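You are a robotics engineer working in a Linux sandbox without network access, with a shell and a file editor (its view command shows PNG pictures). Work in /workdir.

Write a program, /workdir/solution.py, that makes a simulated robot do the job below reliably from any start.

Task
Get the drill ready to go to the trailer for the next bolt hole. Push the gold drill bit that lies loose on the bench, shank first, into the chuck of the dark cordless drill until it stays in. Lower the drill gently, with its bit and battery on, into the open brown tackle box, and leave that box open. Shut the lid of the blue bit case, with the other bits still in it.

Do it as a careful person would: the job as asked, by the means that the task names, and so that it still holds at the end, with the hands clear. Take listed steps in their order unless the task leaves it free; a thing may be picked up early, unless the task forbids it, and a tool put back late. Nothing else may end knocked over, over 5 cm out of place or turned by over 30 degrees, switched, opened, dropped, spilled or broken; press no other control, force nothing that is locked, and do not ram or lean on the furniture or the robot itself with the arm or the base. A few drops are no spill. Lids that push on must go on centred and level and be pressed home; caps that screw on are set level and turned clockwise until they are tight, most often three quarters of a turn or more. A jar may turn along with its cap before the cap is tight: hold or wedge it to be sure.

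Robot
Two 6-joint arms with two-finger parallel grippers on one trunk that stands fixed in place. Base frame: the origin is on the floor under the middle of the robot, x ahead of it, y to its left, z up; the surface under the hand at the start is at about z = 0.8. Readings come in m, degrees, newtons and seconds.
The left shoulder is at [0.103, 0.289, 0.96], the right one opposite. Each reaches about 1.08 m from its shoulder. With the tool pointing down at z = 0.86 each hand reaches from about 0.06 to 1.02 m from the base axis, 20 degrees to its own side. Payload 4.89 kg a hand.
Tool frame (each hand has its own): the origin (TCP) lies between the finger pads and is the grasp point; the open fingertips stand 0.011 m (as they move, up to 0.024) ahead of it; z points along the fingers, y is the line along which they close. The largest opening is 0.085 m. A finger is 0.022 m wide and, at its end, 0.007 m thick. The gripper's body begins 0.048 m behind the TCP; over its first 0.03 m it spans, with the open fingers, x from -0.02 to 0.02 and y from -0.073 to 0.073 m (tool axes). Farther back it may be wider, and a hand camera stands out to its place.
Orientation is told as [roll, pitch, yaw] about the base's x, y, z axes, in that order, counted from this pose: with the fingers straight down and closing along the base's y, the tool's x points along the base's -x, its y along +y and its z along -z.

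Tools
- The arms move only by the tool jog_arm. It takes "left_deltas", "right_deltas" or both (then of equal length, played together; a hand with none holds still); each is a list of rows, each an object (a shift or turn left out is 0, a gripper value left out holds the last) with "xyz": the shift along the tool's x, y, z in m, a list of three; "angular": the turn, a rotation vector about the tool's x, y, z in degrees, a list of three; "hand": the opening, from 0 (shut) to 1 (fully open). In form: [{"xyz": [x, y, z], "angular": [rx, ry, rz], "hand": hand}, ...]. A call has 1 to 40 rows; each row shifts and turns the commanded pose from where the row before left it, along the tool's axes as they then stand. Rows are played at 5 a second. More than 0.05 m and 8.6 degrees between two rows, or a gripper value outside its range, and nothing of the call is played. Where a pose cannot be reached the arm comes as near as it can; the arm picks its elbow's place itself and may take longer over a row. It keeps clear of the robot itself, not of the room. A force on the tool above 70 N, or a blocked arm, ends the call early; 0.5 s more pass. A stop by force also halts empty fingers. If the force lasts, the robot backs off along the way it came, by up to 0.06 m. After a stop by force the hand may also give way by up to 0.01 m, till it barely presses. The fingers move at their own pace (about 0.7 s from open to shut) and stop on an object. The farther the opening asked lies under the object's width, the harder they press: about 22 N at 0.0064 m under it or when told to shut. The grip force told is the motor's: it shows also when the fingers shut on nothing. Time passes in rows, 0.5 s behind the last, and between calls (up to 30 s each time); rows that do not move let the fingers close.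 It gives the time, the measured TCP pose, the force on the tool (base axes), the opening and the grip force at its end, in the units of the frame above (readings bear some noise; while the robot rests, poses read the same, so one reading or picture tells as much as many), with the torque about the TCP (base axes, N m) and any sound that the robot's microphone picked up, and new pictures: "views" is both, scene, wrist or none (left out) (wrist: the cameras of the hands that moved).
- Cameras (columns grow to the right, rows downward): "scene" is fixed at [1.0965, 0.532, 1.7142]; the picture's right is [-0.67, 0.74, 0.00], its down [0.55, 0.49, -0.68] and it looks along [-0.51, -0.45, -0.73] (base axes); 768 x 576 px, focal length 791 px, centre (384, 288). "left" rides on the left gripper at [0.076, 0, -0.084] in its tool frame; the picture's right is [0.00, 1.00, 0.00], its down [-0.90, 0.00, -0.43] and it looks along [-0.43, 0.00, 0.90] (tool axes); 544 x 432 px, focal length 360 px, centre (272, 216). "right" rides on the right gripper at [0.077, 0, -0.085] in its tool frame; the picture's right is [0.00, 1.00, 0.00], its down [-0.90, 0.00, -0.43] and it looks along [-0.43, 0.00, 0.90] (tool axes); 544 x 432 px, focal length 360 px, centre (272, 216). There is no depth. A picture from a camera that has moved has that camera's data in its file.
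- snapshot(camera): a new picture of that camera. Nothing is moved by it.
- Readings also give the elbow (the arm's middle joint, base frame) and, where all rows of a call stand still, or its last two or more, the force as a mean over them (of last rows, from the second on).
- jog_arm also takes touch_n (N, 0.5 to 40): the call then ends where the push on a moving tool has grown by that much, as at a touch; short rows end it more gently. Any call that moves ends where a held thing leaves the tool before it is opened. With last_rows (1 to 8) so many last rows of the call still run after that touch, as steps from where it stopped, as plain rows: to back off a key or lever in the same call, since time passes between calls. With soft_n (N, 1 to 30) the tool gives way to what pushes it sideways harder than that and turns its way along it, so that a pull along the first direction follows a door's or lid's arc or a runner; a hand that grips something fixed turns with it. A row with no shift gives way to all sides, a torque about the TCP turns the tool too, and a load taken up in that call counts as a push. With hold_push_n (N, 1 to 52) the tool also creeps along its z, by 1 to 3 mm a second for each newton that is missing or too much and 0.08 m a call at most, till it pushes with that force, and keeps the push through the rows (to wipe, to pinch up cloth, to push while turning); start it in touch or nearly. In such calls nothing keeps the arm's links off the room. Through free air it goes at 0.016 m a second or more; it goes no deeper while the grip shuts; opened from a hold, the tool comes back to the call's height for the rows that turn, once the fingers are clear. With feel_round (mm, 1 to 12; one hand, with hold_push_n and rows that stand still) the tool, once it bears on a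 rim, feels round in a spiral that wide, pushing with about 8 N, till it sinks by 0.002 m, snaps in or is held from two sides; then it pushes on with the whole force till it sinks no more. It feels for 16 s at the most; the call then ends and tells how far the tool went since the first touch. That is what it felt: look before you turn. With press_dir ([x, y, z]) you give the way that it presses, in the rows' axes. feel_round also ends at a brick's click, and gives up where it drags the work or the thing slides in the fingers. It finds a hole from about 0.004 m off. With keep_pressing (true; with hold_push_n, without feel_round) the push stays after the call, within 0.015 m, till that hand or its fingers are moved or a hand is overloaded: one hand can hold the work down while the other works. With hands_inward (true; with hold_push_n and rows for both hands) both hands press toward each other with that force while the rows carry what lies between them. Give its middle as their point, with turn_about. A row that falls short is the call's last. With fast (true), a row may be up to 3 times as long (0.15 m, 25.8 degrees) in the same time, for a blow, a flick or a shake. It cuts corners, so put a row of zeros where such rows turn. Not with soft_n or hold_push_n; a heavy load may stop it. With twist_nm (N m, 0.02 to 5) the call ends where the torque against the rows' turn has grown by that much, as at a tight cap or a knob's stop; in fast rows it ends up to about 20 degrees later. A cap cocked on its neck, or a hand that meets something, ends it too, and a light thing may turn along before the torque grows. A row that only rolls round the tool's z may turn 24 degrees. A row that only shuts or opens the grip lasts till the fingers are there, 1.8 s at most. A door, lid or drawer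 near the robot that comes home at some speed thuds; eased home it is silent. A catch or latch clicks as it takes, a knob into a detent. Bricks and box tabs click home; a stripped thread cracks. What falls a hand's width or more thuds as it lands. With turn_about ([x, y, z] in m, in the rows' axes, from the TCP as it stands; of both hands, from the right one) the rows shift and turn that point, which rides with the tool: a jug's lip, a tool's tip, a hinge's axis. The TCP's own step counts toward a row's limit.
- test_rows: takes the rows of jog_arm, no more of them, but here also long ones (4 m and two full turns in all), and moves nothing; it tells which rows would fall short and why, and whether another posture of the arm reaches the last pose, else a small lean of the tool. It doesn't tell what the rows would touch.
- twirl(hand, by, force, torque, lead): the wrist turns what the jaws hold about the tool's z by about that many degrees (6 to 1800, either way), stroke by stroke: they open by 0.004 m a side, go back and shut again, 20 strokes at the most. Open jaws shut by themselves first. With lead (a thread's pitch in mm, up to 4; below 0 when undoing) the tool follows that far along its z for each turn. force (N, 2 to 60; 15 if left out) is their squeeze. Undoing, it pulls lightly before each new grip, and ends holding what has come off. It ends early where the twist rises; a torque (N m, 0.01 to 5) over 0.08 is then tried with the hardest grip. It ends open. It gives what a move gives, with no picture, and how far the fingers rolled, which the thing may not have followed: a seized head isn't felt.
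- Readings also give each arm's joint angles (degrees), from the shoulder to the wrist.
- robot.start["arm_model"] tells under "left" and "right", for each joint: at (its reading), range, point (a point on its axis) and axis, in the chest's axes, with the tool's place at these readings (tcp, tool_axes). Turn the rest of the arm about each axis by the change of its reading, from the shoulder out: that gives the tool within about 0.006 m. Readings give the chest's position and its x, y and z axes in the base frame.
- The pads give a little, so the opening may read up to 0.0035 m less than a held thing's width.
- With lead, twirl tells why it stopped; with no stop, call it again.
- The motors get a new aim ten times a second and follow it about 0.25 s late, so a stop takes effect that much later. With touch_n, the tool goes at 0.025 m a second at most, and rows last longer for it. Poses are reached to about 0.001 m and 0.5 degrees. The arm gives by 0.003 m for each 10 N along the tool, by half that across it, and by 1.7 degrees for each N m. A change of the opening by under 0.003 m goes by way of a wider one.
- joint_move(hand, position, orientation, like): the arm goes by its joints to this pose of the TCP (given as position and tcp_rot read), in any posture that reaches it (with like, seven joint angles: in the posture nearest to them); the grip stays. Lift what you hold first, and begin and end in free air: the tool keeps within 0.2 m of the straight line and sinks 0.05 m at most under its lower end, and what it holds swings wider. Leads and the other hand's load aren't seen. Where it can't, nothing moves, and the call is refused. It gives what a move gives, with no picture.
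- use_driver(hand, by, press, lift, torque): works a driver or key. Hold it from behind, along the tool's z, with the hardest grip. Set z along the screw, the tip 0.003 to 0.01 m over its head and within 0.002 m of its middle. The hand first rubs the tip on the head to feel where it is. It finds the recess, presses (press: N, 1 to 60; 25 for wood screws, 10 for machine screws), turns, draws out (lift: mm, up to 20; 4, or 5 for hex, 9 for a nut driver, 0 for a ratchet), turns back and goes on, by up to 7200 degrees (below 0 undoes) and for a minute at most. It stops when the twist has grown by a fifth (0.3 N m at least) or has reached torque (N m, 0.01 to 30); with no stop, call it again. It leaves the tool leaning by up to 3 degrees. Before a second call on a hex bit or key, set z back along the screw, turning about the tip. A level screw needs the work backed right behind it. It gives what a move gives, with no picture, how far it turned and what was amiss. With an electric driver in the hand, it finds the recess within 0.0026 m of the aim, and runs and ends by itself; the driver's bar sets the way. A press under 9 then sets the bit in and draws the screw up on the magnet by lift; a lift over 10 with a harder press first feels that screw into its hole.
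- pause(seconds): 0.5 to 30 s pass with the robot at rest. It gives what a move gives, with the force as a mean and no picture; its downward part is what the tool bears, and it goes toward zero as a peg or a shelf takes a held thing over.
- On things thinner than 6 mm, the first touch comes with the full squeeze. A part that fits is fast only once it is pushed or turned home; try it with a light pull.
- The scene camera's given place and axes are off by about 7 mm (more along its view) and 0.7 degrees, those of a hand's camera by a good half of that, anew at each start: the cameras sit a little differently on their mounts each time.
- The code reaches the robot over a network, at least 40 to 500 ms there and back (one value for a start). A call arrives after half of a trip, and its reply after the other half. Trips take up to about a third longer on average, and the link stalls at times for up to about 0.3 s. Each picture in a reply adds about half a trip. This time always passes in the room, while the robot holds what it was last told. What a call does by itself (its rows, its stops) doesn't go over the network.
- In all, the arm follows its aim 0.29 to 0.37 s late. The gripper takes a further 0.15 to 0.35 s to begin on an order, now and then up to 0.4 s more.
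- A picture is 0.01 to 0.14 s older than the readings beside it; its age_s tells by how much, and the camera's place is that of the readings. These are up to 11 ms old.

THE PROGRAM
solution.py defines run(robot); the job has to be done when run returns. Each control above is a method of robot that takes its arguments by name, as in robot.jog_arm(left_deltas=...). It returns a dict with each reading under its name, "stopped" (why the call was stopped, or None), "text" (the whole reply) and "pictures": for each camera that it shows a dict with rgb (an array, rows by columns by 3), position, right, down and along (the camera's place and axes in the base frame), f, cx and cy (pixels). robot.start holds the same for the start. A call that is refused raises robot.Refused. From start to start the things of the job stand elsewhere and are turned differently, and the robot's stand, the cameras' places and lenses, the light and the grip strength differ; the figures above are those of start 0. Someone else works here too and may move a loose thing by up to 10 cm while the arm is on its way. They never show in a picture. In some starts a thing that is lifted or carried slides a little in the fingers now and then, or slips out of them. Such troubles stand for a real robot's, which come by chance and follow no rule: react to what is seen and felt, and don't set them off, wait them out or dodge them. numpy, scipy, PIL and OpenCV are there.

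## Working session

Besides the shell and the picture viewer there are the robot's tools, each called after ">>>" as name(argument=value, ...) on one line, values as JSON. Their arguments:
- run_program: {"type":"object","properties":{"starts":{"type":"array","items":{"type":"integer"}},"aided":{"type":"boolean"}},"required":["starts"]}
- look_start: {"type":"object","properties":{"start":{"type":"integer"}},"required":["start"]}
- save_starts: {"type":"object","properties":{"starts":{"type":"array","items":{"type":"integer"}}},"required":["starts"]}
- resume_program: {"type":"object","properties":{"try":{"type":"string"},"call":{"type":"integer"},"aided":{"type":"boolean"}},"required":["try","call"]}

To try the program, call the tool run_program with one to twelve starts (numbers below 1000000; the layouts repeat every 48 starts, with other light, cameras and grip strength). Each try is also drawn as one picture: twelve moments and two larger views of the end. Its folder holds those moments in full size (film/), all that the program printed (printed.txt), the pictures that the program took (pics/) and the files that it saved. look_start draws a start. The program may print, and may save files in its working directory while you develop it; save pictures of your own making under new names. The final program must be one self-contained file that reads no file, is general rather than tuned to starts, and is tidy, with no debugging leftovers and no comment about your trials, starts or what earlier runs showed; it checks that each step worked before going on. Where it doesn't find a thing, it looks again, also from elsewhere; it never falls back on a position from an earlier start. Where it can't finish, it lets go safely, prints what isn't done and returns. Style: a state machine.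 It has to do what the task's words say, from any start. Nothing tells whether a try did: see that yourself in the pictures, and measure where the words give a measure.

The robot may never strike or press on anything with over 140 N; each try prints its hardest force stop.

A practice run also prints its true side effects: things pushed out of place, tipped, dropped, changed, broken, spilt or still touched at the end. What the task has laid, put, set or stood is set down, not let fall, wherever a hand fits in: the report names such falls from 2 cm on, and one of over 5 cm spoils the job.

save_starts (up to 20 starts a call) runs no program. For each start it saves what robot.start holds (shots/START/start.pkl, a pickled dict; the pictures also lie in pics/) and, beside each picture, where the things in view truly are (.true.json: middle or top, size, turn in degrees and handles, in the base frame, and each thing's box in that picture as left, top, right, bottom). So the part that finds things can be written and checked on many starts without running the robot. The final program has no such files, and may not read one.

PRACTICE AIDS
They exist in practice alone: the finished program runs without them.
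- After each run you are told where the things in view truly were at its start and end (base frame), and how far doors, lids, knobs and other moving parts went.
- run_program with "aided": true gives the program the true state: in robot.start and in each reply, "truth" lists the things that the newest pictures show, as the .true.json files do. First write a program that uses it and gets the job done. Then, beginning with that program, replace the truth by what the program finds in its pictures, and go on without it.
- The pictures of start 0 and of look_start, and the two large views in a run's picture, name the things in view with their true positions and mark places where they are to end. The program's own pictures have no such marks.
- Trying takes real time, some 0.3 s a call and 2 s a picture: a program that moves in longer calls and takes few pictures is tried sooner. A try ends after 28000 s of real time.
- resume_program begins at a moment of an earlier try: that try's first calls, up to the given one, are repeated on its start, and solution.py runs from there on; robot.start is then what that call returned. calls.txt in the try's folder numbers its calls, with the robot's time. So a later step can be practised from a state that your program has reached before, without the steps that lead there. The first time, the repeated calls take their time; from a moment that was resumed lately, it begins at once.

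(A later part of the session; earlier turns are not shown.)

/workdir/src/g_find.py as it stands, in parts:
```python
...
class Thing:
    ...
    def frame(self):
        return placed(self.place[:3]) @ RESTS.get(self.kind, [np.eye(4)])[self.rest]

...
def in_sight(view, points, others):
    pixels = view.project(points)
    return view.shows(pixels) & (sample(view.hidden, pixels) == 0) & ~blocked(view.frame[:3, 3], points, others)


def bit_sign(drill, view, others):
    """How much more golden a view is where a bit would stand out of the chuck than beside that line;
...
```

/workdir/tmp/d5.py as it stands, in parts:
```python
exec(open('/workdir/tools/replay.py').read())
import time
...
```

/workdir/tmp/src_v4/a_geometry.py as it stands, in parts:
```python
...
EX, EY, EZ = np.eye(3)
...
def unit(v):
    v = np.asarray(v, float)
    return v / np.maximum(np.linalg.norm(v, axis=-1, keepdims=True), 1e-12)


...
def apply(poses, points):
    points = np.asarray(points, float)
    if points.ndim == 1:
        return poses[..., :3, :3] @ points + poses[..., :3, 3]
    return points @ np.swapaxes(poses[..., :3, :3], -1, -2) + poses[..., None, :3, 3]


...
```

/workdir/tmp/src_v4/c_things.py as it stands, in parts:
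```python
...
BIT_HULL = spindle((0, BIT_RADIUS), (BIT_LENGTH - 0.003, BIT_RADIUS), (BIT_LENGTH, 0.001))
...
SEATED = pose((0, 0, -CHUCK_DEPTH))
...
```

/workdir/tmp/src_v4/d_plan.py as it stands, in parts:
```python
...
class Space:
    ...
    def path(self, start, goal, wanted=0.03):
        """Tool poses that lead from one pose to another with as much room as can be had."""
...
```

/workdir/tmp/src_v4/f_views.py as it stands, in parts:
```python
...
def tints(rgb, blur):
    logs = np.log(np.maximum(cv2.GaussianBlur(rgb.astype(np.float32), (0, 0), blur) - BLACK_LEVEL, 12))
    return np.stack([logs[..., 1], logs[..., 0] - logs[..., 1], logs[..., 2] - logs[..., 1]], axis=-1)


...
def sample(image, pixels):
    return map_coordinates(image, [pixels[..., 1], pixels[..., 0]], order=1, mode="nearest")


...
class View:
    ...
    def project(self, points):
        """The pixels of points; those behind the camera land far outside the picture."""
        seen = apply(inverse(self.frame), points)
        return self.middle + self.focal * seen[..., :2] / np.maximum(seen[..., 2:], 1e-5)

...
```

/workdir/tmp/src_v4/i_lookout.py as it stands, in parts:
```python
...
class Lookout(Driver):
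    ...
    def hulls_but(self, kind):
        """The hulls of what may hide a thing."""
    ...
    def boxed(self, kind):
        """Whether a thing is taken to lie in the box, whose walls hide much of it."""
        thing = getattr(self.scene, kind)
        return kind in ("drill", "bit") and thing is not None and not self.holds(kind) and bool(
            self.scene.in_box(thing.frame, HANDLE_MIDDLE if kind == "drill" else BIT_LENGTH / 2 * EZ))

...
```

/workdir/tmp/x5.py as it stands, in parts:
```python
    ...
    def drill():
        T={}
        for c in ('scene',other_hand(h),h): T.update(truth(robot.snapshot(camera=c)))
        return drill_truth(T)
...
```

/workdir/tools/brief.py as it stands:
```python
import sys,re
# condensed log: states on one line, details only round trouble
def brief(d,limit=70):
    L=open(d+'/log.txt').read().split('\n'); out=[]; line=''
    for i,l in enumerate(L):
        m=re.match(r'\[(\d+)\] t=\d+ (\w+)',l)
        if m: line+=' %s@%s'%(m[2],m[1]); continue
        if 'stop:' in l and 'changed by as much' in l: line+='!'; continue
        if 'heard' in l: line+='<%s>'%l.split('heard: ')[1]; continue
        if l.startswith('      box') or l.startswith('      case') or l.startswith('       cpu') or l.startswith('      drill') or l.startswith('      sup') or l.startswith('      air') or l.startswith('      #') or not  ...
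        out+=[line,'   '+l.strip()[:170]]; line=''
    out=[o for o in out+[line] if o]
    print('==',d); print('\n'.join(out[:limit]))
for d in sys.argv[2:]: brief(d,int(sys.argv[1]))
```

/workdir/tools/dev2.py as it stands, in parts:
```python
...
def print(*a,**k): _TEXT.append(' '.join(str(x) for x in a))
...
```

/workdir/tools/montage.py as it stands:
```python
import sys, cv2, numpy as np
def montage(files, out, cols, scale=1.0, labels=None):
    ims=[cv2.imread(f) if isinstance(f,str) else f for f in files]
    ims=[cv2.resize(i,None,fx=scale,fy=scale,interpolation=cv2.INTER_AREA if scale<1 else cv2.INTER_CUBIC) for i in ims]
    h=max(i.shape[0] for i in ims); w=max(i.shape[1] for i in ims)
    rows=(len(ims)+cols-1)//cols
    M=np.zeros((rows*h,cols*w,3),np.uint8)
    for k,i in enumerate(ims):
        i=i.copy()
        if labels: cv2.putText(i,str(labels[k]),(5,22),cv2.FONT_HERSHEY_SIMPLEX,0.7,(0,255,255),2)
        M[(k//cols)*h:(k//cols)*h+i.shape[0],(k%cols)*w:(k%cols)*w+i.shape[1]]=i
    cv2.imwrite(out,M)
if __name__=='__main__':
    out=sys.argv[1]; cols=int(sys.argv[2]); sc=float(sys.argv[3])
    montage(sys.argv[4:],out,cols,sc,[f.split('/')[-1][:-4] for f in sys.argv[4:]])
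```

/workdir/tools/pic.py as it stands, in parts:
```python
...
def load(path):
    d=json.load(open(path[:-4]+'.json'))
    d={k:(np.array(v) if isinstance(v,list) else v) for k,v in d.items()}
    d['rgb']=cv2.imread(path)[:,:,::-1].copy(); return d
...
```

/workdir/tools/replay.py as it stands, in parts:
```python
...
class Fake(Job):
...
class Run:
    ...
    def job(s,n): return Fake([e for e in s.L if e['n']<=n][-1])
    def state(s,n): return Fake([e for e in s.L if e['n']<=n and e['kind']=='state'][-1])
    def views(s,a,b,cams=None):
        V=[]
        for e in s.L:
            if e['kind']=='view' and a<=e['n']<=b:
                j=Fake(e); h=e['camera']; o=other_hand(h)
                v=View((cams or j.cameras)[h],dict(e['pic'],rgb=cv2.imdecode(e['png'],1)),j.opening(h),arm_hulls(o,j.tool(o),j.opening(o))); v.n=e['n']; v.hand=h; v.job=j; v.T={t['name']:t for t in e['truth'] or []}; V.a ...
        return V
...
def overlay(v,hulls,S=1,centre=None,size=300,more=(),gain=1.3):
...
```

```bash
cd /workdir; python tools/brief.py 70 runs/039_start48092 runs/039_start48339 runs/039_start48553 runs/039_start48290 runs/039_start48604
```

```text
== runs/039_start48092
 get_ready@0 survey@4 decide@108 take_drill@109 carry_drill@125 set_drill_down@129! survey@138 decide@165 pick_bit@165 present_bit@187 insert_bit@195! press_bit@228<snap> try_bit@231 survey@239 decide@266 take_drill@267 carry_drill@284 set_drill_down@293! survey@308
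   Setback: the bit is not seen in the chuck
 recover@386 survey@386 decide@507 take_drill@508 carry_drill@528 set_drill_down@537! survey@547 decide@620 retake_bit@620 press_bit@627
   [634] stop: stopped in row 5 (left hand): the held thing left the tool; the commanded pose is now the measured one
   Setback: stopped in row 5 (left hand): the held thing left the tool; the commanded pose is now the measured one
 recover@634
   [636] TRUE MOVE black cordless drill [-3. -2.  0.] -15.0 -14.0
   [636] TRUE MOVE large drill bit [-3. -2.  0.] -72.0 -71.0
 survey@637 decide@710 retake_bit@712
   Setback: the fingers missed the bit
 recover@720 survey@721 decide@749 retake_bit@750
   Setback: the fingers missed the bit
 recover@758 survey@759 decide@787 retake_bit@789
   Setback: the fingers missed the bit
 recover@797 survey@798 decide@826 retake_bit@827
   Setback: the fingers missed the bit
 recover@835 survey@836 decide@864
   Not done: put the bit into the chuck; lower the drill into the box; shut the bit case.
   calls 865 setbacks 14 t 1749
== runs/039_start48339
 get_ready@0 survey@4
   Setback: not found: drill
 recover@77 get_ready@77 survey@81 decide@160 take_drill@160 carry_drill@179 set_drill_down@187! survey@196 decide@223 pick_bit@224 present_bit@246 insert_bit@255! press_bit@274<snap> try_bit@279 survey@288 decide@318 take_drill@319 carry_drill@339 set_drill_down@348! survey@363 decide@416 shut_case@416<thud>! survey@435 decide@489
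   The job is done.
   calls 489 setbacks 3 t 1058
== runs/039_start48553
 get_ready@0 survey@4 decide@32 take_drill@34 carry_drill@51 set_drill_down@57! survey@66 decide@94 take_drill@96
   Setback: the right hand fell short
 recover@98 survey@98 decide@124 take_drill@126 carry_drill@144 set_drill_down@151! survey@163 decide@191 pick_bit@192 present_bit@214 insert_bit@222! press_bit@242<snap> try_bit@245 survey@253 decide@282 take_drill@283 carry_drill@301 set_drill_down@307! survey@328 decide@376 shut_case@377<thud>! survey@396 decide@444
   The job is done.
   calls 445 setbacks 1 t 1092
== runs/039_start48290
 get_ready@0 survey@4 decide@32 take_drill@34 carry_drill@53 set_drill_down@58! survey@67 decide@94 pick_bit@96 present_bit@116
   [117] stop: stopped in row 10 (right hand): the held thing left the tool; the commanded pose is now the measured one
   Setback: stopped in row 10 (right hand): the held thing left the tool; the commanded pose is now the measured one
 recover@117 survey@118 decide@146 pick_bit@147 present_bit@171 insert_bit@179! press_bit@212<snap> try_bit@215 survey@224 decide@253 take_drill@255 carry_drill@272 set_drill_down@279!! survey@294
   [314] TRUE MOVE large drill bit [  11.   -8. -209.] 150.0 151.0
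 decide@343 shut_case@343<thud>! survey@362 decide@411
   The job is done.
   calls 413 setbacks 1 t 1000
== runs/039_start48604
 get_ready@0 survey@4 decide@31 take_drill@32 carry_drill@47 set_drill_down@52! survey@61 decide@88 take_drill@89 carry_drill@110 set_drill_down@117! survey@130 decide@158 pick_bit@159 present_bit@179
   [180] stop: stopped in row 7 (right hand): the held thing left the tool; the commanded pose is now the measured one
<thud>
   Setback: stopped in row 7 (right hand): the held thing left the tool; the commanded pose is now the measured one
 recover@180 survey@181 decide@210 pick_bit@211 present_bit@234 insert_bit@243! press_bit@257<snap> try_bit@262 survey@272 decide@301 take_drill@302 carry_drill@320 set_drill_down@329! survey@342 decide@387 shut_case@387<thud>! survey@406 decide@452
   The job is done.
   calls 453 setbacks 1 t 1021
```

View /workdir/runs/039_start48092/film.png

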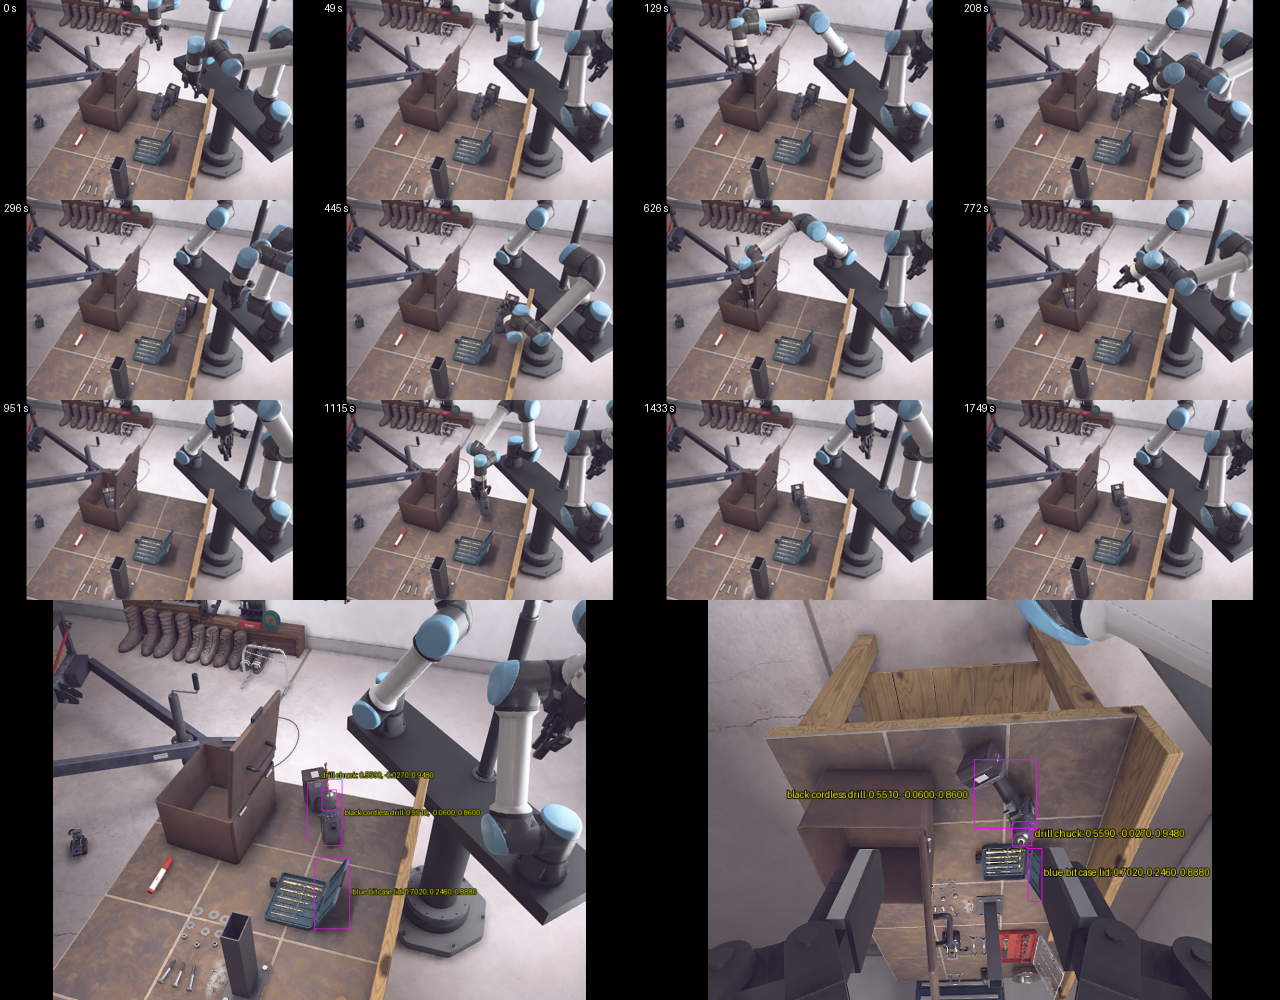

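```bash
cd /workdir; sed -n '/\[239\]/,$p' runs/039_start48092/log.txt | cut -c1-260 | head -90; cat tools/replay.py
```

```text
[239] t=482 survey
      # sign True 0 [ 0.55  0.    0.    0.   -0.    0.  ]
      box [-1.49  1.6 ] 0.2 | case [-3.13  0.49] lid 112.1/112.0 | drill0 [-1.6 -0.   0. ] [0.5 0.2 0.4] | sup 0.63 0.88 0.95 0.83 cpu 4
[266] t=530 decide
      box [-1.49  1.6 ] 0.2 | case [-3.13  0.49] lid 112.1/112.0 | drill0 [-1.6 -0.   0. ] [0.5 0.2 0.4] | sup 0.63 0.88 0.95 0.83 cpu 2
[267] t=533 take_drill
      box [-1.49  1.6 ] 0.2 | case [-3.13  0.49] lid 112.1/112.0 | drill0 [-0.3  1.8 -0. ] [0.5 0.1 0.2] | sup 0.63 0.88 0.95 0.83 cpu 2
[284] t=570 carry_drill
      box [-1.49  1.6 ] 0.2 | case [-3.13  0.49] lid 112.1/112.0 | drill0 [-1.1  5.6 -4.4] [-1.4  0.4  0.4] | sup 0.63 0.88 0.95 0.83 cpu 1
[293] t=592 set_drill_down
   [298] stop: stopped in row 14 (right hand): the force on the tool changed by as much as was asked; the commanded pose now 
      box [-1.49  1.6 ] 0.2 | case [-3.13  0.49] lid 112.1/112.0 | drill0 [-1.4  1.4 -4.7] [0.3 0.2 0.3] | sup 0.63 0.88 0.95 0.00 cpu 0
[308] t=637 survey
      # sign False 34 [0. 0. 0. 0. 0. 0. 0. 0.]
Setback: the bit is not seen in the chuck
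[386] t=798 recover
      box [-1.49  1.6 ] 0.2 | case [-3.13  0.49] lid 112.1/112.0 | drill0 [-1.7  0.1 -4.3] [0.3 0.2 0.3] | sup 0.63 0.88 0.95 0.76 cpu 0
[386] t=798 survey
      # sign False 34 [0. 0. 0. 0. 0. 0. 0. 0. 0. 0. 0. 0. 0. 0. 0. 0. 0. 0.]
      box [-1.49  1.6 ] 0.2 | case [-3.13  0.49] lid 112.1/112.0 | drill0 [-1.7  0.1 -4.3] [0.3 0.2 0.3] | sup 0.63 0.88 0.95 0.76 cpu 18
[507] t=1037 decide
      box [-1.49  1.6 ] 0.2 | case [-3.13  0.49] lid 112.1/112.0 | drill0 [-1.7  0.1 -4.3] [0.3 0.2 0.3] | sup 0.63 0.88 0.95 0.76 cpu 3
[508] t=1038 take_drill
      box [-1.49  1.6 ] 0.2 | case [-3.13  0.49] lid 112.1/112.0 | drill0 [-0.4  1.7 -3.4] [0.2 0.1 0.1] | sup 0.63 0.88 0.95 0.78 cpu 1
[528] t=1089 carry_drill
      box [-1.49  1.6 ] 0.2 | case [-3.13  0.49] lid 112.1/112.0 | drill0 [-0.8  1.4 -3.4] [ 0.4 -0.2  0. ] | sup 0.63 0.88 0.95 0.78 cpu 2
[537] t=1114 set_drill_down
   [539] stop: stopped in row 16 (right hand): the force on the tool changed by as much as was asked; the commanded pose now 
      box [-1.49  1.6 ] 0.2 | case [-3.13  0.49] lid 112.1/112.0 | drill0 [-0.5  2.5 -0.8] [ 0.3 -0.2  0.2] | sup 0.63 0.88 0.95 0.00 cpu 0
[547] t=1142 survey
      # sign True 0 [0.   0.   0.43 0.33 0.53 0.33 0.   0.   0.41 0.39 0.   0.   0.   0.71 0.35 0.  ]
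      box [-1.49  1.6 ] 0.2 | case [-3.13  0.49] lid 112.1/112.0 | drill0 [-1.5  2.4 -0.8] [ 0.3 -0.2  0.1] | sup 0.63 0.88 0.95 0.81 cpu 13
[620] t=1274 decide
      box [-1.49  1.6 ] 0.2 | case [-3.13  0.49] lid 112.1/112.0 | drill0 [-1.5  2.4 -0.8] [ 0.3 -0.2  0.1] | sup 0.63 0.88 0.95 0.81 cpu 0
[620] t=1274 retake_bit
      box [-1.49  1.6 ] 0.2 | case [-3.13  0.49] lid 112.1/112.0 | drill0 [-1.5  2.4 -0.8] [ 0.3 -0.2  0.1] | bit [-0.14  1.85 -1.36] | sup 0.63 0.88 0.95 0.81 cpu 0
[627] t=1291 press_bit
   [634] stop: stopped in row 5 (left hand): the held thing left the tool; the commanded pose is now the measured one
Setback: stopped in row 5 (left hand): the held thing left the tool; the commanded pose is now the measured one
[634] t=1303 recover
   [636] TRUE MOVE black cordless drill [-3. -2.  0.] -15.0 -14.0
   [636] TRUE MOVE large drill bit [-3. -2.  0.] -72.0 -71.0
      box [-1.49  1.6 ] 0.2 | case [-3.13  0.49] lid 112.1/112.0 | drill0 [ 3.6  6.5 -2.2] [ 0.3 -0.2 -1.2] | sup 0.63 0.88 0.95 0.81 cpu 0
[637] t=1311 survey
      # sign True 0 [0.8  0.   0.41 0.45 0.47 0.43 0.68 0.   0.43 0.38 0.   0.   0.72 0.   0.3  0.  ]
      box [-1.49  1.6 ] 0.2 | case [-3.13  0.49] lid 112.1/112.0 | drill0 [ 3.6  6.5 -2.2] [ 0.3 -0.2 -1.2] | sup 0.63 0.88 0.95 0.81 cpu 12
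[710] t=1444 decide
      box [-1.49  1.6 ] 0.2 | case [-3.13  0.49] lid 112.1/112.0 | drill0 [ 3.6  6.5 -2.2] [ 0.3 -0.2 -1.2] | sup 0.63 0.88 0.95 0.81 cpu 0
[712] t=1448 retake_bit
Setback: the fingers missed the bit
[720] t=1467 recover
      box [-1.49  1.6 ] 0.2 | case [-3.13  0.49] lid 112.1/112.0 | drill0 [ 3.6  6.5 -2.2] [ 0.3 -0.2 -1.2] | sup 0.63 0.88 0.95 0.81 cpu 0
[721] t=1471 survey
      # sign True 0 [0.   0.   0.38 0.39 0.44 0.41]
      box [-1.49  1.6 ] 0.2 | case [-3.13  0.49] lid 112.1/112.0 | drill0 [ 3.6  6.5 -2.2] [ 0.3 -0.2 -1.2] | sup 0.63 0.88 0.95 0.81 cpu 3
[749] t=1519 decide
      box [-1.49  1.6 ] 0.2 | case [-3.13  0.49] lid 112.1/112.0 | drill0 [ 3.6  6.5 -2.2] [ 0.3 -0.2 -1.2] | sup 0.63 0.88 0.95 0.81 cpu 0
[750] t=1522 retake_bit
Setback: the fingers missed the bit
[758] t=1543 recover
      box [-1.49  1.6 ] 0.2 | case [-3.13  0.49] lid 112.1/112.0 | drill0 [ 3.4  7.4 -2.5] [ 0.3 -0.2 -1.2] | sup 0.63 0.88 0.95 0.81 cpu 0
[759] t=1547 survey
      # sign True 0 [0.   0.   0.39 0.45 0.44 0.4 ]
      box [-1.49  1.6 ] 0.2 | case [-3.13  0.49] lid 112.1/112.0 | drill0 [ 3.4  7.4 -2.5] [ 0.3 -0.2 -1.2] | sup 0.63 0.88 0.95 0.81 cpu 3
[787] t=1598 decide
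      box [-1.49  1.6 ] 0.2 | case [-3.13  0.49] lid 112.1/112.0 | drill0 [ 3.4  7.4 -2.5] [ 0.3 -0.2 -1.2] | sup 0.63 0.88 0.95 0.81 cpu 0
[789] t=1602 retake_bit
Setback: the fingers missed the bit
[797] t=1620 recover
      box [-1.49  1.6 ] 0.2 | case [-3.13  0.49] lid 112.1/112.0 | drill0 [ 3.4  7.4 -2.5] [ 0.3 -0.2 -1.2] | sup 0.63 0.88 0.95 0.81 cpu 0
[798] t=1624 survey
      # sign True 0 [0.   0.   0.41 0.35 0.5  0.34]
      box [-1.49  1.6 ] 0.2 | case [-3.13  0.49] lid 112.1/112.0 | drill0 [ 3.4  7.4 -2.5] [ 0.3 -0.2 -1.2] | sup 0.63 0.88 0.95 0.81 cpu 2
[826] t=1672 decide
      box [-1.49  1.6 ] 0.2 | case [-3.13  0.49] lid 112.1/112.0 | drill0 [ 3.4  7.4 -2.5] [ 0.3 -0.2 -1.2] | sup 0.63 0.88 0.95 0.81 cpu 0
[827] t=1675 retake_bit
Setback: the fingers missed the bit
[835] t=1694 recover
      box [-1.49  1.6 ] 0.2 | case [-3.13  0.49] lid 112.1/112.0 | drill0 [ 3.4  7.4 -2.5] [ 0.3 -0.2 -1.2] | sup 0.63 0.88 0.95 0.81 cpu 0
[836] t=1697 survey
      # sign True 0 [0.   0.   0.38 0.2  0.41 0.42]
      box [-1.49  1.6 ] 0.2 | case [-3.13  0.49] lid 112.1/112.0 | drill0 [ 3.4  7.4 -2.5] [ 0.3 -0.2 -1.2] | sup 0.63 0.88 0.95 0.81 cpu 3
[864] t=1747 decide
      box [-1.49  1.6 ] 0.2 | case [-3.13  0.49] lid 112.1/112.0 | drill0 [ 3.4  7.4 -2.5] [ 0.3 -0.2 -1.2] | sup 0.63 0.88 0.95 0.81 cpu 0
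Not done: put the bit into the chuck; lower the drill into the box; shut the bit case.
calls 865 setbacks 14 t 1749
import glob,sys,pickle
sys.path.insert(0,'/workdir/tools')
exec('\n'.join(open(f).read() for f in sorted(glob.glob('/workdir/src/[a-z]_*.py'))))
from montage import montage
np.set_printoptions(precision=2,suppress=True,linewidth=200)
def show(F): return '%s %s'%(np.round(F[:3,3]*1000,1),np.round(Rotation.from_matrix(F[:3,:3]).as_rotvec(degrees=True),1))
def drill_truth(T):
    c=T['drill chuck']; a=unit(c['axis']); m=np.array(c['pivot']); b=np.array(T['drill battery']['centre'])
    y=m-b; y=unit(y-a*(y@a)); return pose(m,np.column_stack([np.cross(y,a),y,a]))
def rich(o):
    if isinstance(o,tuple) and len(o)==2 and isinstance(o[0],str) and isinstance(o[1],dict): return globals()[o[0]](**{k:rich(v) for k,v in o[1].items() if k in globals()[o[0]].__dataclass_fields__})
    return o
class Fake(Job):
    def __init__(s,e):
        d=pickle.loads(e['state']); s.__dict__.update({k:rich(v) for k,v in d.items()}); s.cameras={h:Camera() for h in HANDS}
        for h in HANDS: s.cameras[h].mount,s.cameras[h].cast=d['cams'][h]
    def tool(s,h): return s.tools[h]
    def opening(s,h): return s.openings[h]
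class Run:
    def __init__(s,d): s.L=pickle.load(open('/workdir/runs/'+d+'/log.pkl','rb'))
    def job(s,n): return Fake([e for e in s.L if e['n']<=n][-1])
    def state(s,n): return Fake([e for e in s.L if e['n']<=n and e['kind']=='state'][-1])
    def views(s,a,b,cams=None):
        V=[]
        for e in s.L:
            if e['kind']=='view' and a<=e['n']<=b:
                j=Fake(e); h=e['camera']; o=other_hand(h)
                v=View((cams or j.cameras)[h],dict(e['pic'],rgb=cv2.imdecode(e['png'],1)),j.opening(h),arm_hulls(o,j.tool(o),j.opening(o))); v.n=e['n']; v.hand=h; v.job=j; v.T={t['name']:t for t in e['truth'] or []}; V.append(v)
        return V
    def truth(s,n):
        T={}
        for e in s.L:
            if e['kind']=='view' and e['n']<=n: T.update({t['name']:t for t in e['truth'] or []})
        return T
def overlay(v,hulls,S=1,centre=None,size=300,more=(),gain=1.3):
    im=cv2.resize(v.rgb[:,:,::-1],None,fx=S,fy=S,interpolation=cv2.INTER_CUBIC); im=np.clip(im*gain,0,255).astype(np.uint8)
    for H,col in ((hulls,(0,255,0)),(more,(255,0,255))):
      for h in H:
        uv=v.project(h)
        if abs(uv).max()<5000: cv2.polylines(im,[cv2.convexHull(np.round(((uv+0.5)*S-0.5)*8).astype(np.int32))],True,col,1,cv2.LINE_AA,3)
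    if centre is not None:
        c=v.project(centre)*S; im=cv2.getRectSubPix(im,(size,size),(float(c[0]),float(c[1])))
    return im
def why(sp,tool):
    j=joints_for(sp.hand,tool[None])
    if not np.all((j>=sp.low)&(j<=sp.high)): return 'joints '+str(np.round(j[0]))
    t,L=forward(sp.hand,j); C=apply(t,sp.spheres[:,:3]); out=[]
    for k,b in enumerate(sp.blocks+sp.touched[1:]):
        for nm,P,R in (('link',L[:,3:],LINK_RADII[3:]+ARM_MARGIN),('hand',C,sp.spheres[:,3])):
            g=sphere_gaps(P[0][:,None],R[:,None],[b]).min(1); out.append((round(float(g.min()),4),nm,int(g.argmin()),k))
    return sorted(out)[:2]
```

```bash
cd /workdir; cat tools/montage.py; cat > tmp/q1.py <<'E'
exec(open('/workdir/tools/replay.py').read())
R=Run('039_start48092'); V=R.views(308,386); j=R.state(386)
ims=[]
for v in V:
    F=j.scene.drill.frame; others=j.hulls_but('drill')
    spots=apply(F,np.outer(np.linspace(0.015,0.085,16),EZ))
    print(v.n,v.hand,in_sight(v,spots,others).sum(),np.linalg.norm(np.cross(unit(spots[8]-v.frame[:3,3]),F[:3,2])).round(2),bit_sign(F,v,others), np.linalg.norm(spots[8]-v.frame[:3,3]).round(2))
    im=overlay(v,[apply(F@SEATED,BIT_HULL)],S=1); cv2.putText(im,'%d %s'%(v.n,v.hand),(5,20),0,0.7,(0,255,255),2); ims.append(cv2.resize(im,None,fx=0.7,fy=0.7))
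rows=[np.hstack(ims[i:i+4]) for i in range(0,len(ims)//4*4,4)]
cv2.imwrite('/workdir/tmp/q1.png',np.vstack(rows))
E
python tmp/q1.py
```

```text
import sys, cv2, numpy as np
def montage(files, out, cols, scale=1.0, labels=None):
    ims=[cv2.imread(f) if isinstance(f,str) else f for f in files]
    ims=[cv2.resize(i,None,fx=scale,fy=scale,interpolation=cv2.INTER_AREA if scale<1 else cv2.INTER_CUBIC) for i in ims]
    h=max(i.shape[0] for i in ims); w=max(i.shape[1] for i in ims)
    rows=(len(ims)+cols-1)//cols
    M=np.zeros((rows*h,cols*w,3),np.uint8)
    for k,i in enumerate(ims):
        i=i.copy()
        if labels: cv2.putText(i,str(labels[k]),(5,22),cv2.FONT_HERSHEY_SIMPLEX,0.7,(0,255,255),2)
        M[(k//cols)*h:(k//cols)*h+i.shape[0],(k%cols)*w:(k%cols)*w+i.shape[1]]=i
    cv2.imwrite(out,M)
if __name__=='__main__':
    out=sys.argv[1]; cols=int(sys.argv[2]); sc=float(sys.argv[3])
    montage(sys.argv[4:],out,cols,sc,[f.split('/')[-1][:-4] for f in sys.argv[4:]])
314 left 0 0.98 0.0 1.02
318 left 0 0.97 0.0 0.83
322 left 0 0.84 0.0 0.65
326 right 2 0.75 0.0 0.82
330 right 0 0.49 0.0 0.59
334 right 0 0.78 0.0 0.63
341 left 0 0.91 0.0 0.44
349 right 16 0.21 0.0 0.21
358 left 0 0.99 0.0 0.36
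367 right 16 0.75 0.12184927 0.27
375 left 0 0.98 0.0 0.5
383 right 16 0.75 0.10825036 0.27
```

View /workdir/tmp/q1.png

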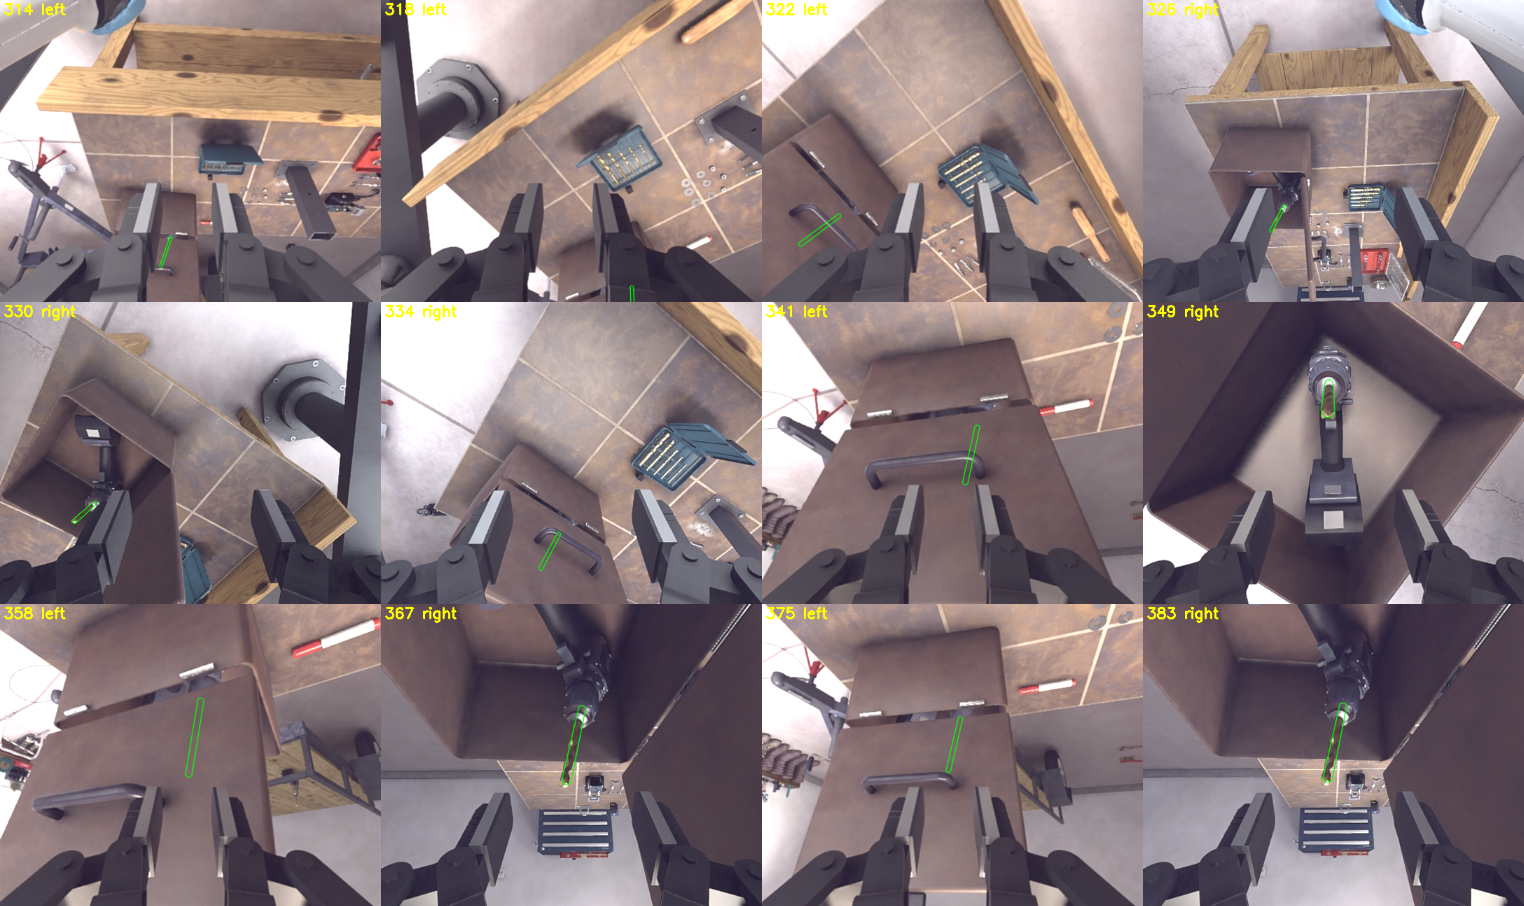

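```bash
cd /workdir; cat > tmp/q2.py <<'E'
exec(open('/workdir/tools/replay.py').read())
R=Run('039_start48092'); V=R.views(308,386); j=R.state(386); F=j.scene.drill.frame
ims=[overlay(v,[],S=3,centre=apply(F,0.04*EZ),size=480,gain=1.5) for v in V if v.n in (330,349,367)]
R=Run('039_start48339'); V=R.views(0,77); j=R.job(76)
print(j.scene.drill, j.scene.box, j.scene.case)
cv2.imwrite('/workdir/tmp/q2.png',np.hstack(ims))
ims=[]
for v in V:
    im=overlay(v,j.scene.drill.hulls,S=1); cv2.putText(im,'%d %s'%(v.n,v.hand),(5,20),0,0.7,(0,255,255),2); ims.append(im)
montage(ims,'/workdir/tmp/q3.png',4,0.62)
E
python tmp/q2.py; sed -n '/\[96\]/,/\[126\]/p' runs/039_start48553/log.txt | cut -c1-220;  sed -n '/\[255\]/,/\[343\]/p' runs/039_start48290/log.txt | cut -c1-220; head -12 runs/039_start48339/log.txt | cut -c1-220
```

```text
Thing(kind='drill', place=(np.float64(1.0379600622021694), np.float64(0.17504458515525054), np.float64(110.95954025800314)), rest=3, support=0.2558786579965877) Thing(kind='box', place=(np.float64(0.7220032430334261), np.float64(-0.170957227729526), np.float64(137.2292913323636)), rest=0, support=0.7951650494817374) Thing(kind='case', place=(np.float64(0.7238094128123883), np.float64(0.36319719256422484), np.float64(-44.738009507685724), np.float64(112.38951137558678)), rest=0, support=0.9223300970873787)
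[96] t=243 take_drill
Setback: the right hand fell short
[98] t=253 recover
      box [ 0.18 -0.89] -0.1 | case [-1.41  0.19] lid 112.7/111.9 | drill3 [ 1.3 -0.  -0.1] [ 0.   0.4 -0. ] | bit [ 0.42 -1.09 -0.5 ] | sup 0.54 0.81 0.95 0.94 1.00 cpu 0
[98] t=253 survey
      box [ 0.18 -0.89] -0.1 | case [-1.41  0.19] lid 112.7/111.9 | drill3 [ 1.3 -0.  -0.1] [ 0.   0.4 -0. ] | bit [ 0.82 -1.56 -0.5 ] | sup 0.54 0.81 0.95 0.94 1.00 cpu 9
[124] t=310 decide
      box [ 0.18 -0.89] -0.1 | case [-1.41  0.19] lid 112.7/111.9 | drill3 [ 1.3 -0.  -0.1] [ 0.   0.4 -0. ] | bit [ 0.82 -1.56 -0.5 ] | sup 0.54 0.81 0.95 0.94 1.00 cpu 4
[126] t=318 take_drill
[255] t=596 take_drill
      box [ 1.38 -0.67] -0.2 | case [-0.58  2.01] lid 112.8/112.0 | drill0 [-0.7  1.3 -0.7] [0.  0.2 0.3] | sup 0.62 0.83 0.95 0.86 cpu 2
[272] t=640 carry_drill
      box [ 1.38 -0.67] -0.2 | case [-0.58  2.01] lid 112.8/112.0 | drill0 [0.5 2.3 0.1] [0.2 0.2 0.1] | sup 0.62 0.83 0.95 0.86 cpu 3
[279] t=660 set_drill_down
   [283] stop: stopped in row 11 (right hand): the force on the tool changed by as much as was asked; the commanded pose now 
   [285] stop: stopped in row 12 (right hand): the force on the tool changed by as much as was asked; the commanded pose now 
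      box [ 1.38 -0.67] -0.2 | case [-0.58  2.01] lid 112.8/112.0 | drill0 [ 1.1  1.1 -4.6] [ 0.2  0.  -0.3] | sup 0.62 0.83 0.95 0.00 cpu 0
[294] t=710 survey
   [314] TRUE MOVE large drill bit [  11.   -8. -209.] 150.0 151.0
      # sign True 0 [0.37 0.   0.   0.   0.53 0.   0.59 0.  ]
      box [ 1.38 -0.67] -0.2 | case [-0.58  2.01] lid 112.8/112.0 | drill0 [ 0.3  0.7 -4.5] [ 0.2 -0.1 -0.6] | sup 0.62 0.83 0.95 0.66 cpu 6
[343] t=824 decide
[0] t=0 get_ready
       cpu 0
[4] t=8 survey
Setback: not found: drill
[77] t=165 recover
       cpu 0
[77] t=165 get_ready
       cpu 0
[81] t=177 survey
      box [-0.45  1.68] 0.1 | case [-2.07 -0.37] lid 112.5/112.0 | drill0 [-1.6  0.4 -0.2] [ 0.2 -0.   0.3] | sup 0.71 0.81 0.95 0.80 1.00 cpu 51
[160] t=342 decide
      box [-0.45  1.68] 0.1 | case [-2.07 -0.37] lid 112.5/112.0 | drill0 [-1.6  0.4 -0.2] [ 0.2 -0.   0.3] | sup 0.71 0.81 0.95 0.80 1.00 cpu 20
```

View /workdir/tmp/q2.png

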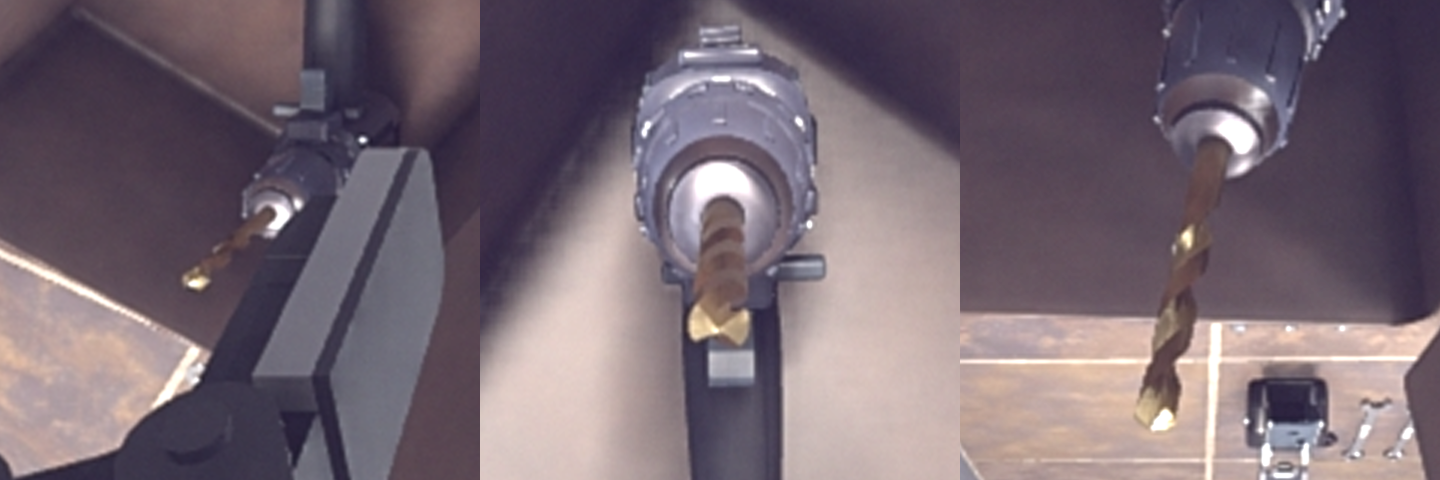

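View /workdir/tmp/q3.png

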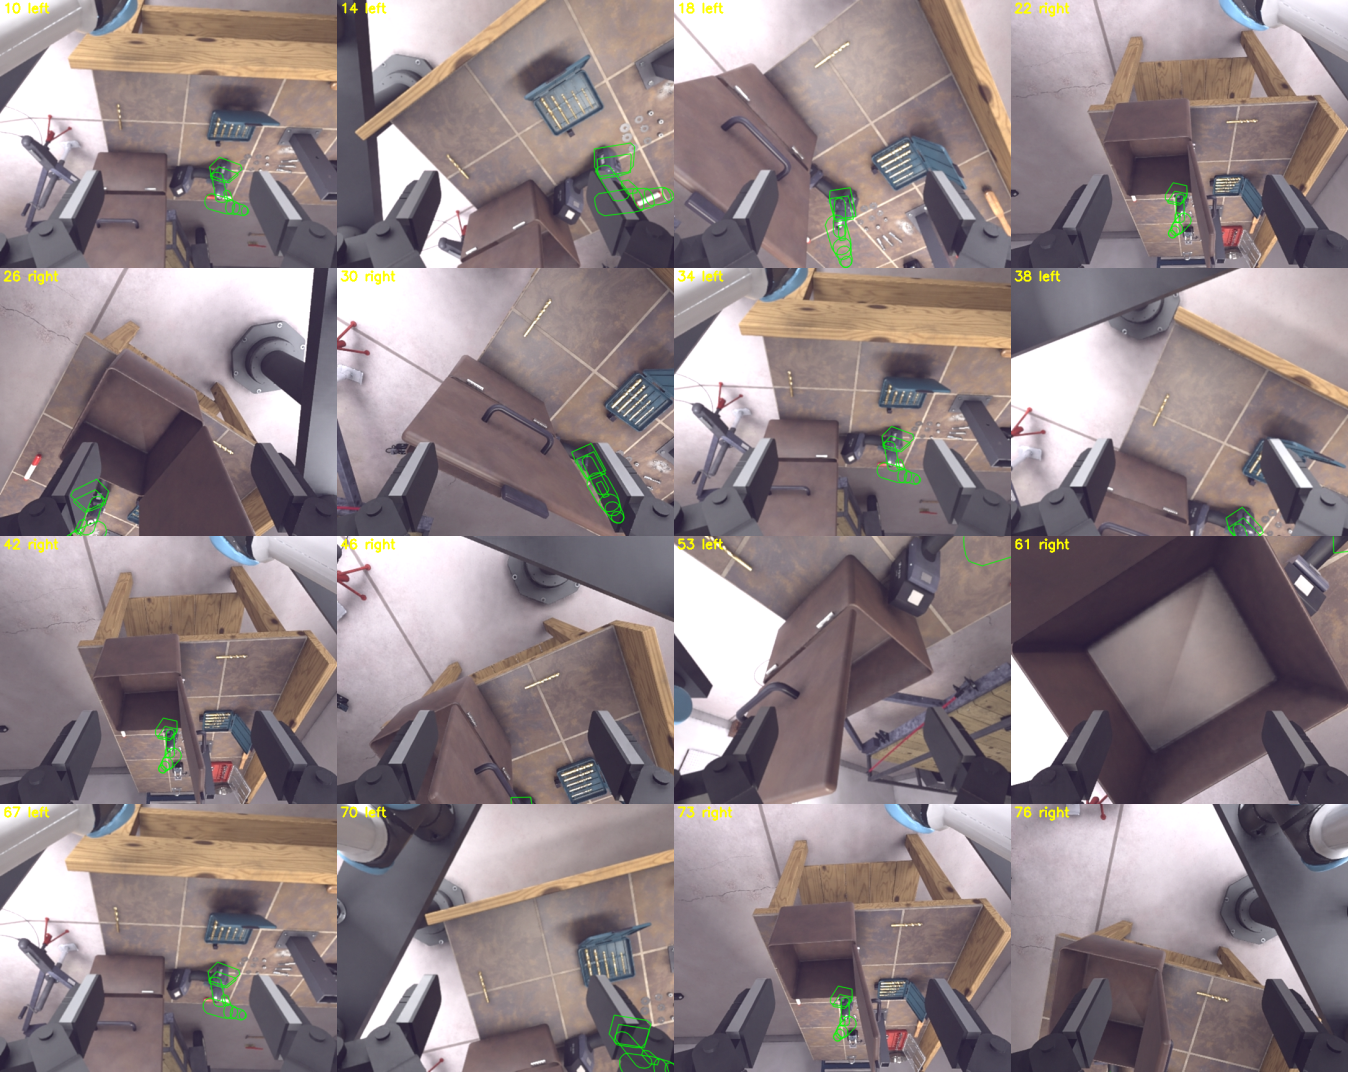

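```bash
cd /workdir; ls runs | sed 's/_start.*//' | sort | uniq -c | tail -22 | tr '\n' ' '; cat > tmp/q4.py <<'E'
exec(open('/workdir/tools/replay.py').read())
import os
D=[]
for d in sorted(os.listdir('/workdir/runs')):
    if int(d[:3])<30 or d[:3]=='038' or not os.path.exists('/workdir/runs/%s/log.pkl'%d): continue
    try: R=Run(d)
    except Exception as e: print(d,e); continue
    S=[e for e in R.L if e['kind']=='state']
    for a,b in zip(S,S[1:]):
        if a['name']!='survey': continue
        try: j=Fake(b); ja=Fake(a)
        except Exception as e: continue
        if j.scene is None or j.load is not None: continue
        lab=bool(ja.fast)
        if d=='039_start48092' and a['n']>239: lab=True
        if not lab and j.scene.bit is None and a['n']>120: continue
        F=j.scene.drill.frame; others=j.hulls_but('drill')
        for v in R.views(a['n'],b['n'],j.cameras):
            spots=apply(F,np.outer(np.linspace(0.015,0.085,16),EZ))
            across=np.cross(unit(spots[8]-v.frame[:3,3]),F[:3,2]); ok=in_sight(v,spots,others)
            if ok.sum()<8 : continue
            lines=spots[ok]+np.linspace(-0.02,0.02,41)[:,None,None]*unit(across)
            px=v.project(lines); t=tints(v.rgb,0.6)-v.camera.cast
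            D.append(dict(run=d,s=a['n'],n=v.n,lab=lab,boxed=j.boxed('drill'),sin=np.linalg.norm(across),dist=np.linalg.norm(spots[8]-v.frame[:3,3]),old=bit_sign(F,v,others),t=np.stack([sample(t[...,k],px) for k in range(3)],-1)))
pickle.dump(D,open('/workdir/tmp/signs.pkl','wb')); print(len(D),sum(x['lab'] for x in D))
E
time python tmp/q4.py
```

```text
      1 018       8 019       1 020       8 021       1 022       1 023       6 024       1 025       1 026       1 027       1 028       1 029       8 030       1 031      10 032       1 033       1 034       1 035       1 036      12 037       6 038      12 039 1147 543
real	1m34.121s
user	1m30.451s
sys	0m3.358s
```

```bash
cd /workdir; cat > tmp/q5.py <<'E'
import pickle,numpy as np,collections
np.set_printoptions(precision=2,suppress=True,linewidth=200)
D=pickle.load(open('/workdir/tmp/signs.pkl','rb'))
def ridge(y,w=10,agg=np.mean):
    g=agg(y,axis=1); return np.max(g[w:-w]-np.maximum(g[:-2*w],g[2*w:]))
def pt(y,w=9,q=0.5):
    r=y[w:-w]-np.maximum(y[:-2*w],y[2*w:]); return np.quantile(r,q,axis=1).max()
def ptm(y,w=9,c=0.25):
    r=y[w:-w]-np.maximum(y[:-2*w],y[2*w:]); return np.clip(r/c,-0.3,1).mean(axis=1).max()
def ptz(y,w=9,c=0.25):
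    r=y[w:-w]-np.maximum(y[:-2*w],y[2*w:]); return np.clip(r/c,0,1).mean(axis=1).max()
M={'old':lambda x:x['old'],
 'yel':lambda x:ridge(-x['t'][...,2]),
 'rb':lambda x:ridge(x['t'][...,1]-x['t'][...,2]),
 'yel_med':lambda x:pt(-x['t'][...,2]),
 'rb_med':lambda x:pt(x['t'][...,1]-x['t'][...,2]),
 'yel_c':lambda x:ptm(-x['t'][...,2]),
 'yel_z':lambda x:ptz(-x['t'][...,2]),
 'rb_c':lambda x:ptm(x['t'][...,1]-x['t'][...,2]),
 'rb_z':lambda x:ptz(x['t'][...,1]-x['t'][...,2]),
}
E=[x for x in D if x['sin']>0.3]
for k,f in M.items():
    s=np.array([f(x) for x in E]); lab=np.array([x['lab'] for x in E]); box=np.array([x['boxed'] for x in E]); near=np.array([x['dist']<0.4 for x in E])
    neg=np.sort(s[~lab])[::-1]
    print('%-8s neg top'%k,neg[:5],'pos q',np.quantile(s[lab],[0,0.02,0.1,0.5]),'box near',np.sort(s[lab&box&near])[:5],'48092',[round(float(a),2) for a,x in zip(s,E) if x['run']=='039_start48092' and x['boxed']])
E
python tmp/q5.py
```

```text
old      neg top [0.26 0.15 0.14 0.14 0.13] pos q [-0.    0.05  0.17  0.41] box near [0.06 0.1  0.11 0.12 0.2 ] 48092 [0.12, 0.11, 0.06, 0.1]
yel      neg top [0.07 0.05 0.05 0.05 0.04] pos q [0.   0.06 0.1  0.17] box near [0.13 0.13 0.14 0.14 0.15] 48092 [0.13, 0.13, 0.14, 0.14]
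rb       neg top [0.12 0.11 0.09 0.09 0.08] pos q [0.01 0.05 0.11 0.2 ] box near [0.19 0.19 0.19 0.19 0.19] 48092 [0.19, 0.19, 0.2, 0.19]
yel_med  neg top [0.04 0.04 0.04 0.03 0.02] pos q [0.   0.05 0.09 0.16] box near [0.13 0.13 0.14 0.14 0.16] 48092 [0.14, 0.13, 0.13, 0.14]
rb_med   neg top [0.06 0.05 0.04 0.04 0.03] pos q [0.01 0.06 0.11 0.19] box near [0.18 0.19 0.19 0.19 0.19] 48092 [0.22, 0.19, 0.2, 0.2]
yel_c    neg top [0.2  0.19 0.16 0.16 0.16] pos q [0.01 0.2  0.36 0.63] box near [0.5  0.51 0.51 0.54 0.59] 48092 [0.51, 0.5, 0.54, 0.51]
yel_z    neg top [0.31 0.31 0.24 0.18 0.17] pos q [0.03 0.22 0.36 0.63] box near [0.5  0.51 0.51 0.54 0.59] 48092 [0.51, 0.5, 0.54, 0.51]
rb_c     neg top [0.37 0.32 0.31 0.31 0.3 ] pos q [0.03 0.22 0.38 0.76] box near [0.71 0.71 0.72 0.72 0.72] 48092 [0.72, 0.71, 0.77, 0.73]
rb_z     neg top [0.42 0.41 0.39 0.39 0.39] pos q [0.05 0.25 0.39 0.76] box near [0.71 0.71 0.72 0.72 0.72] 48092 [0.72, 0.71, 0.77, 0.73]
```

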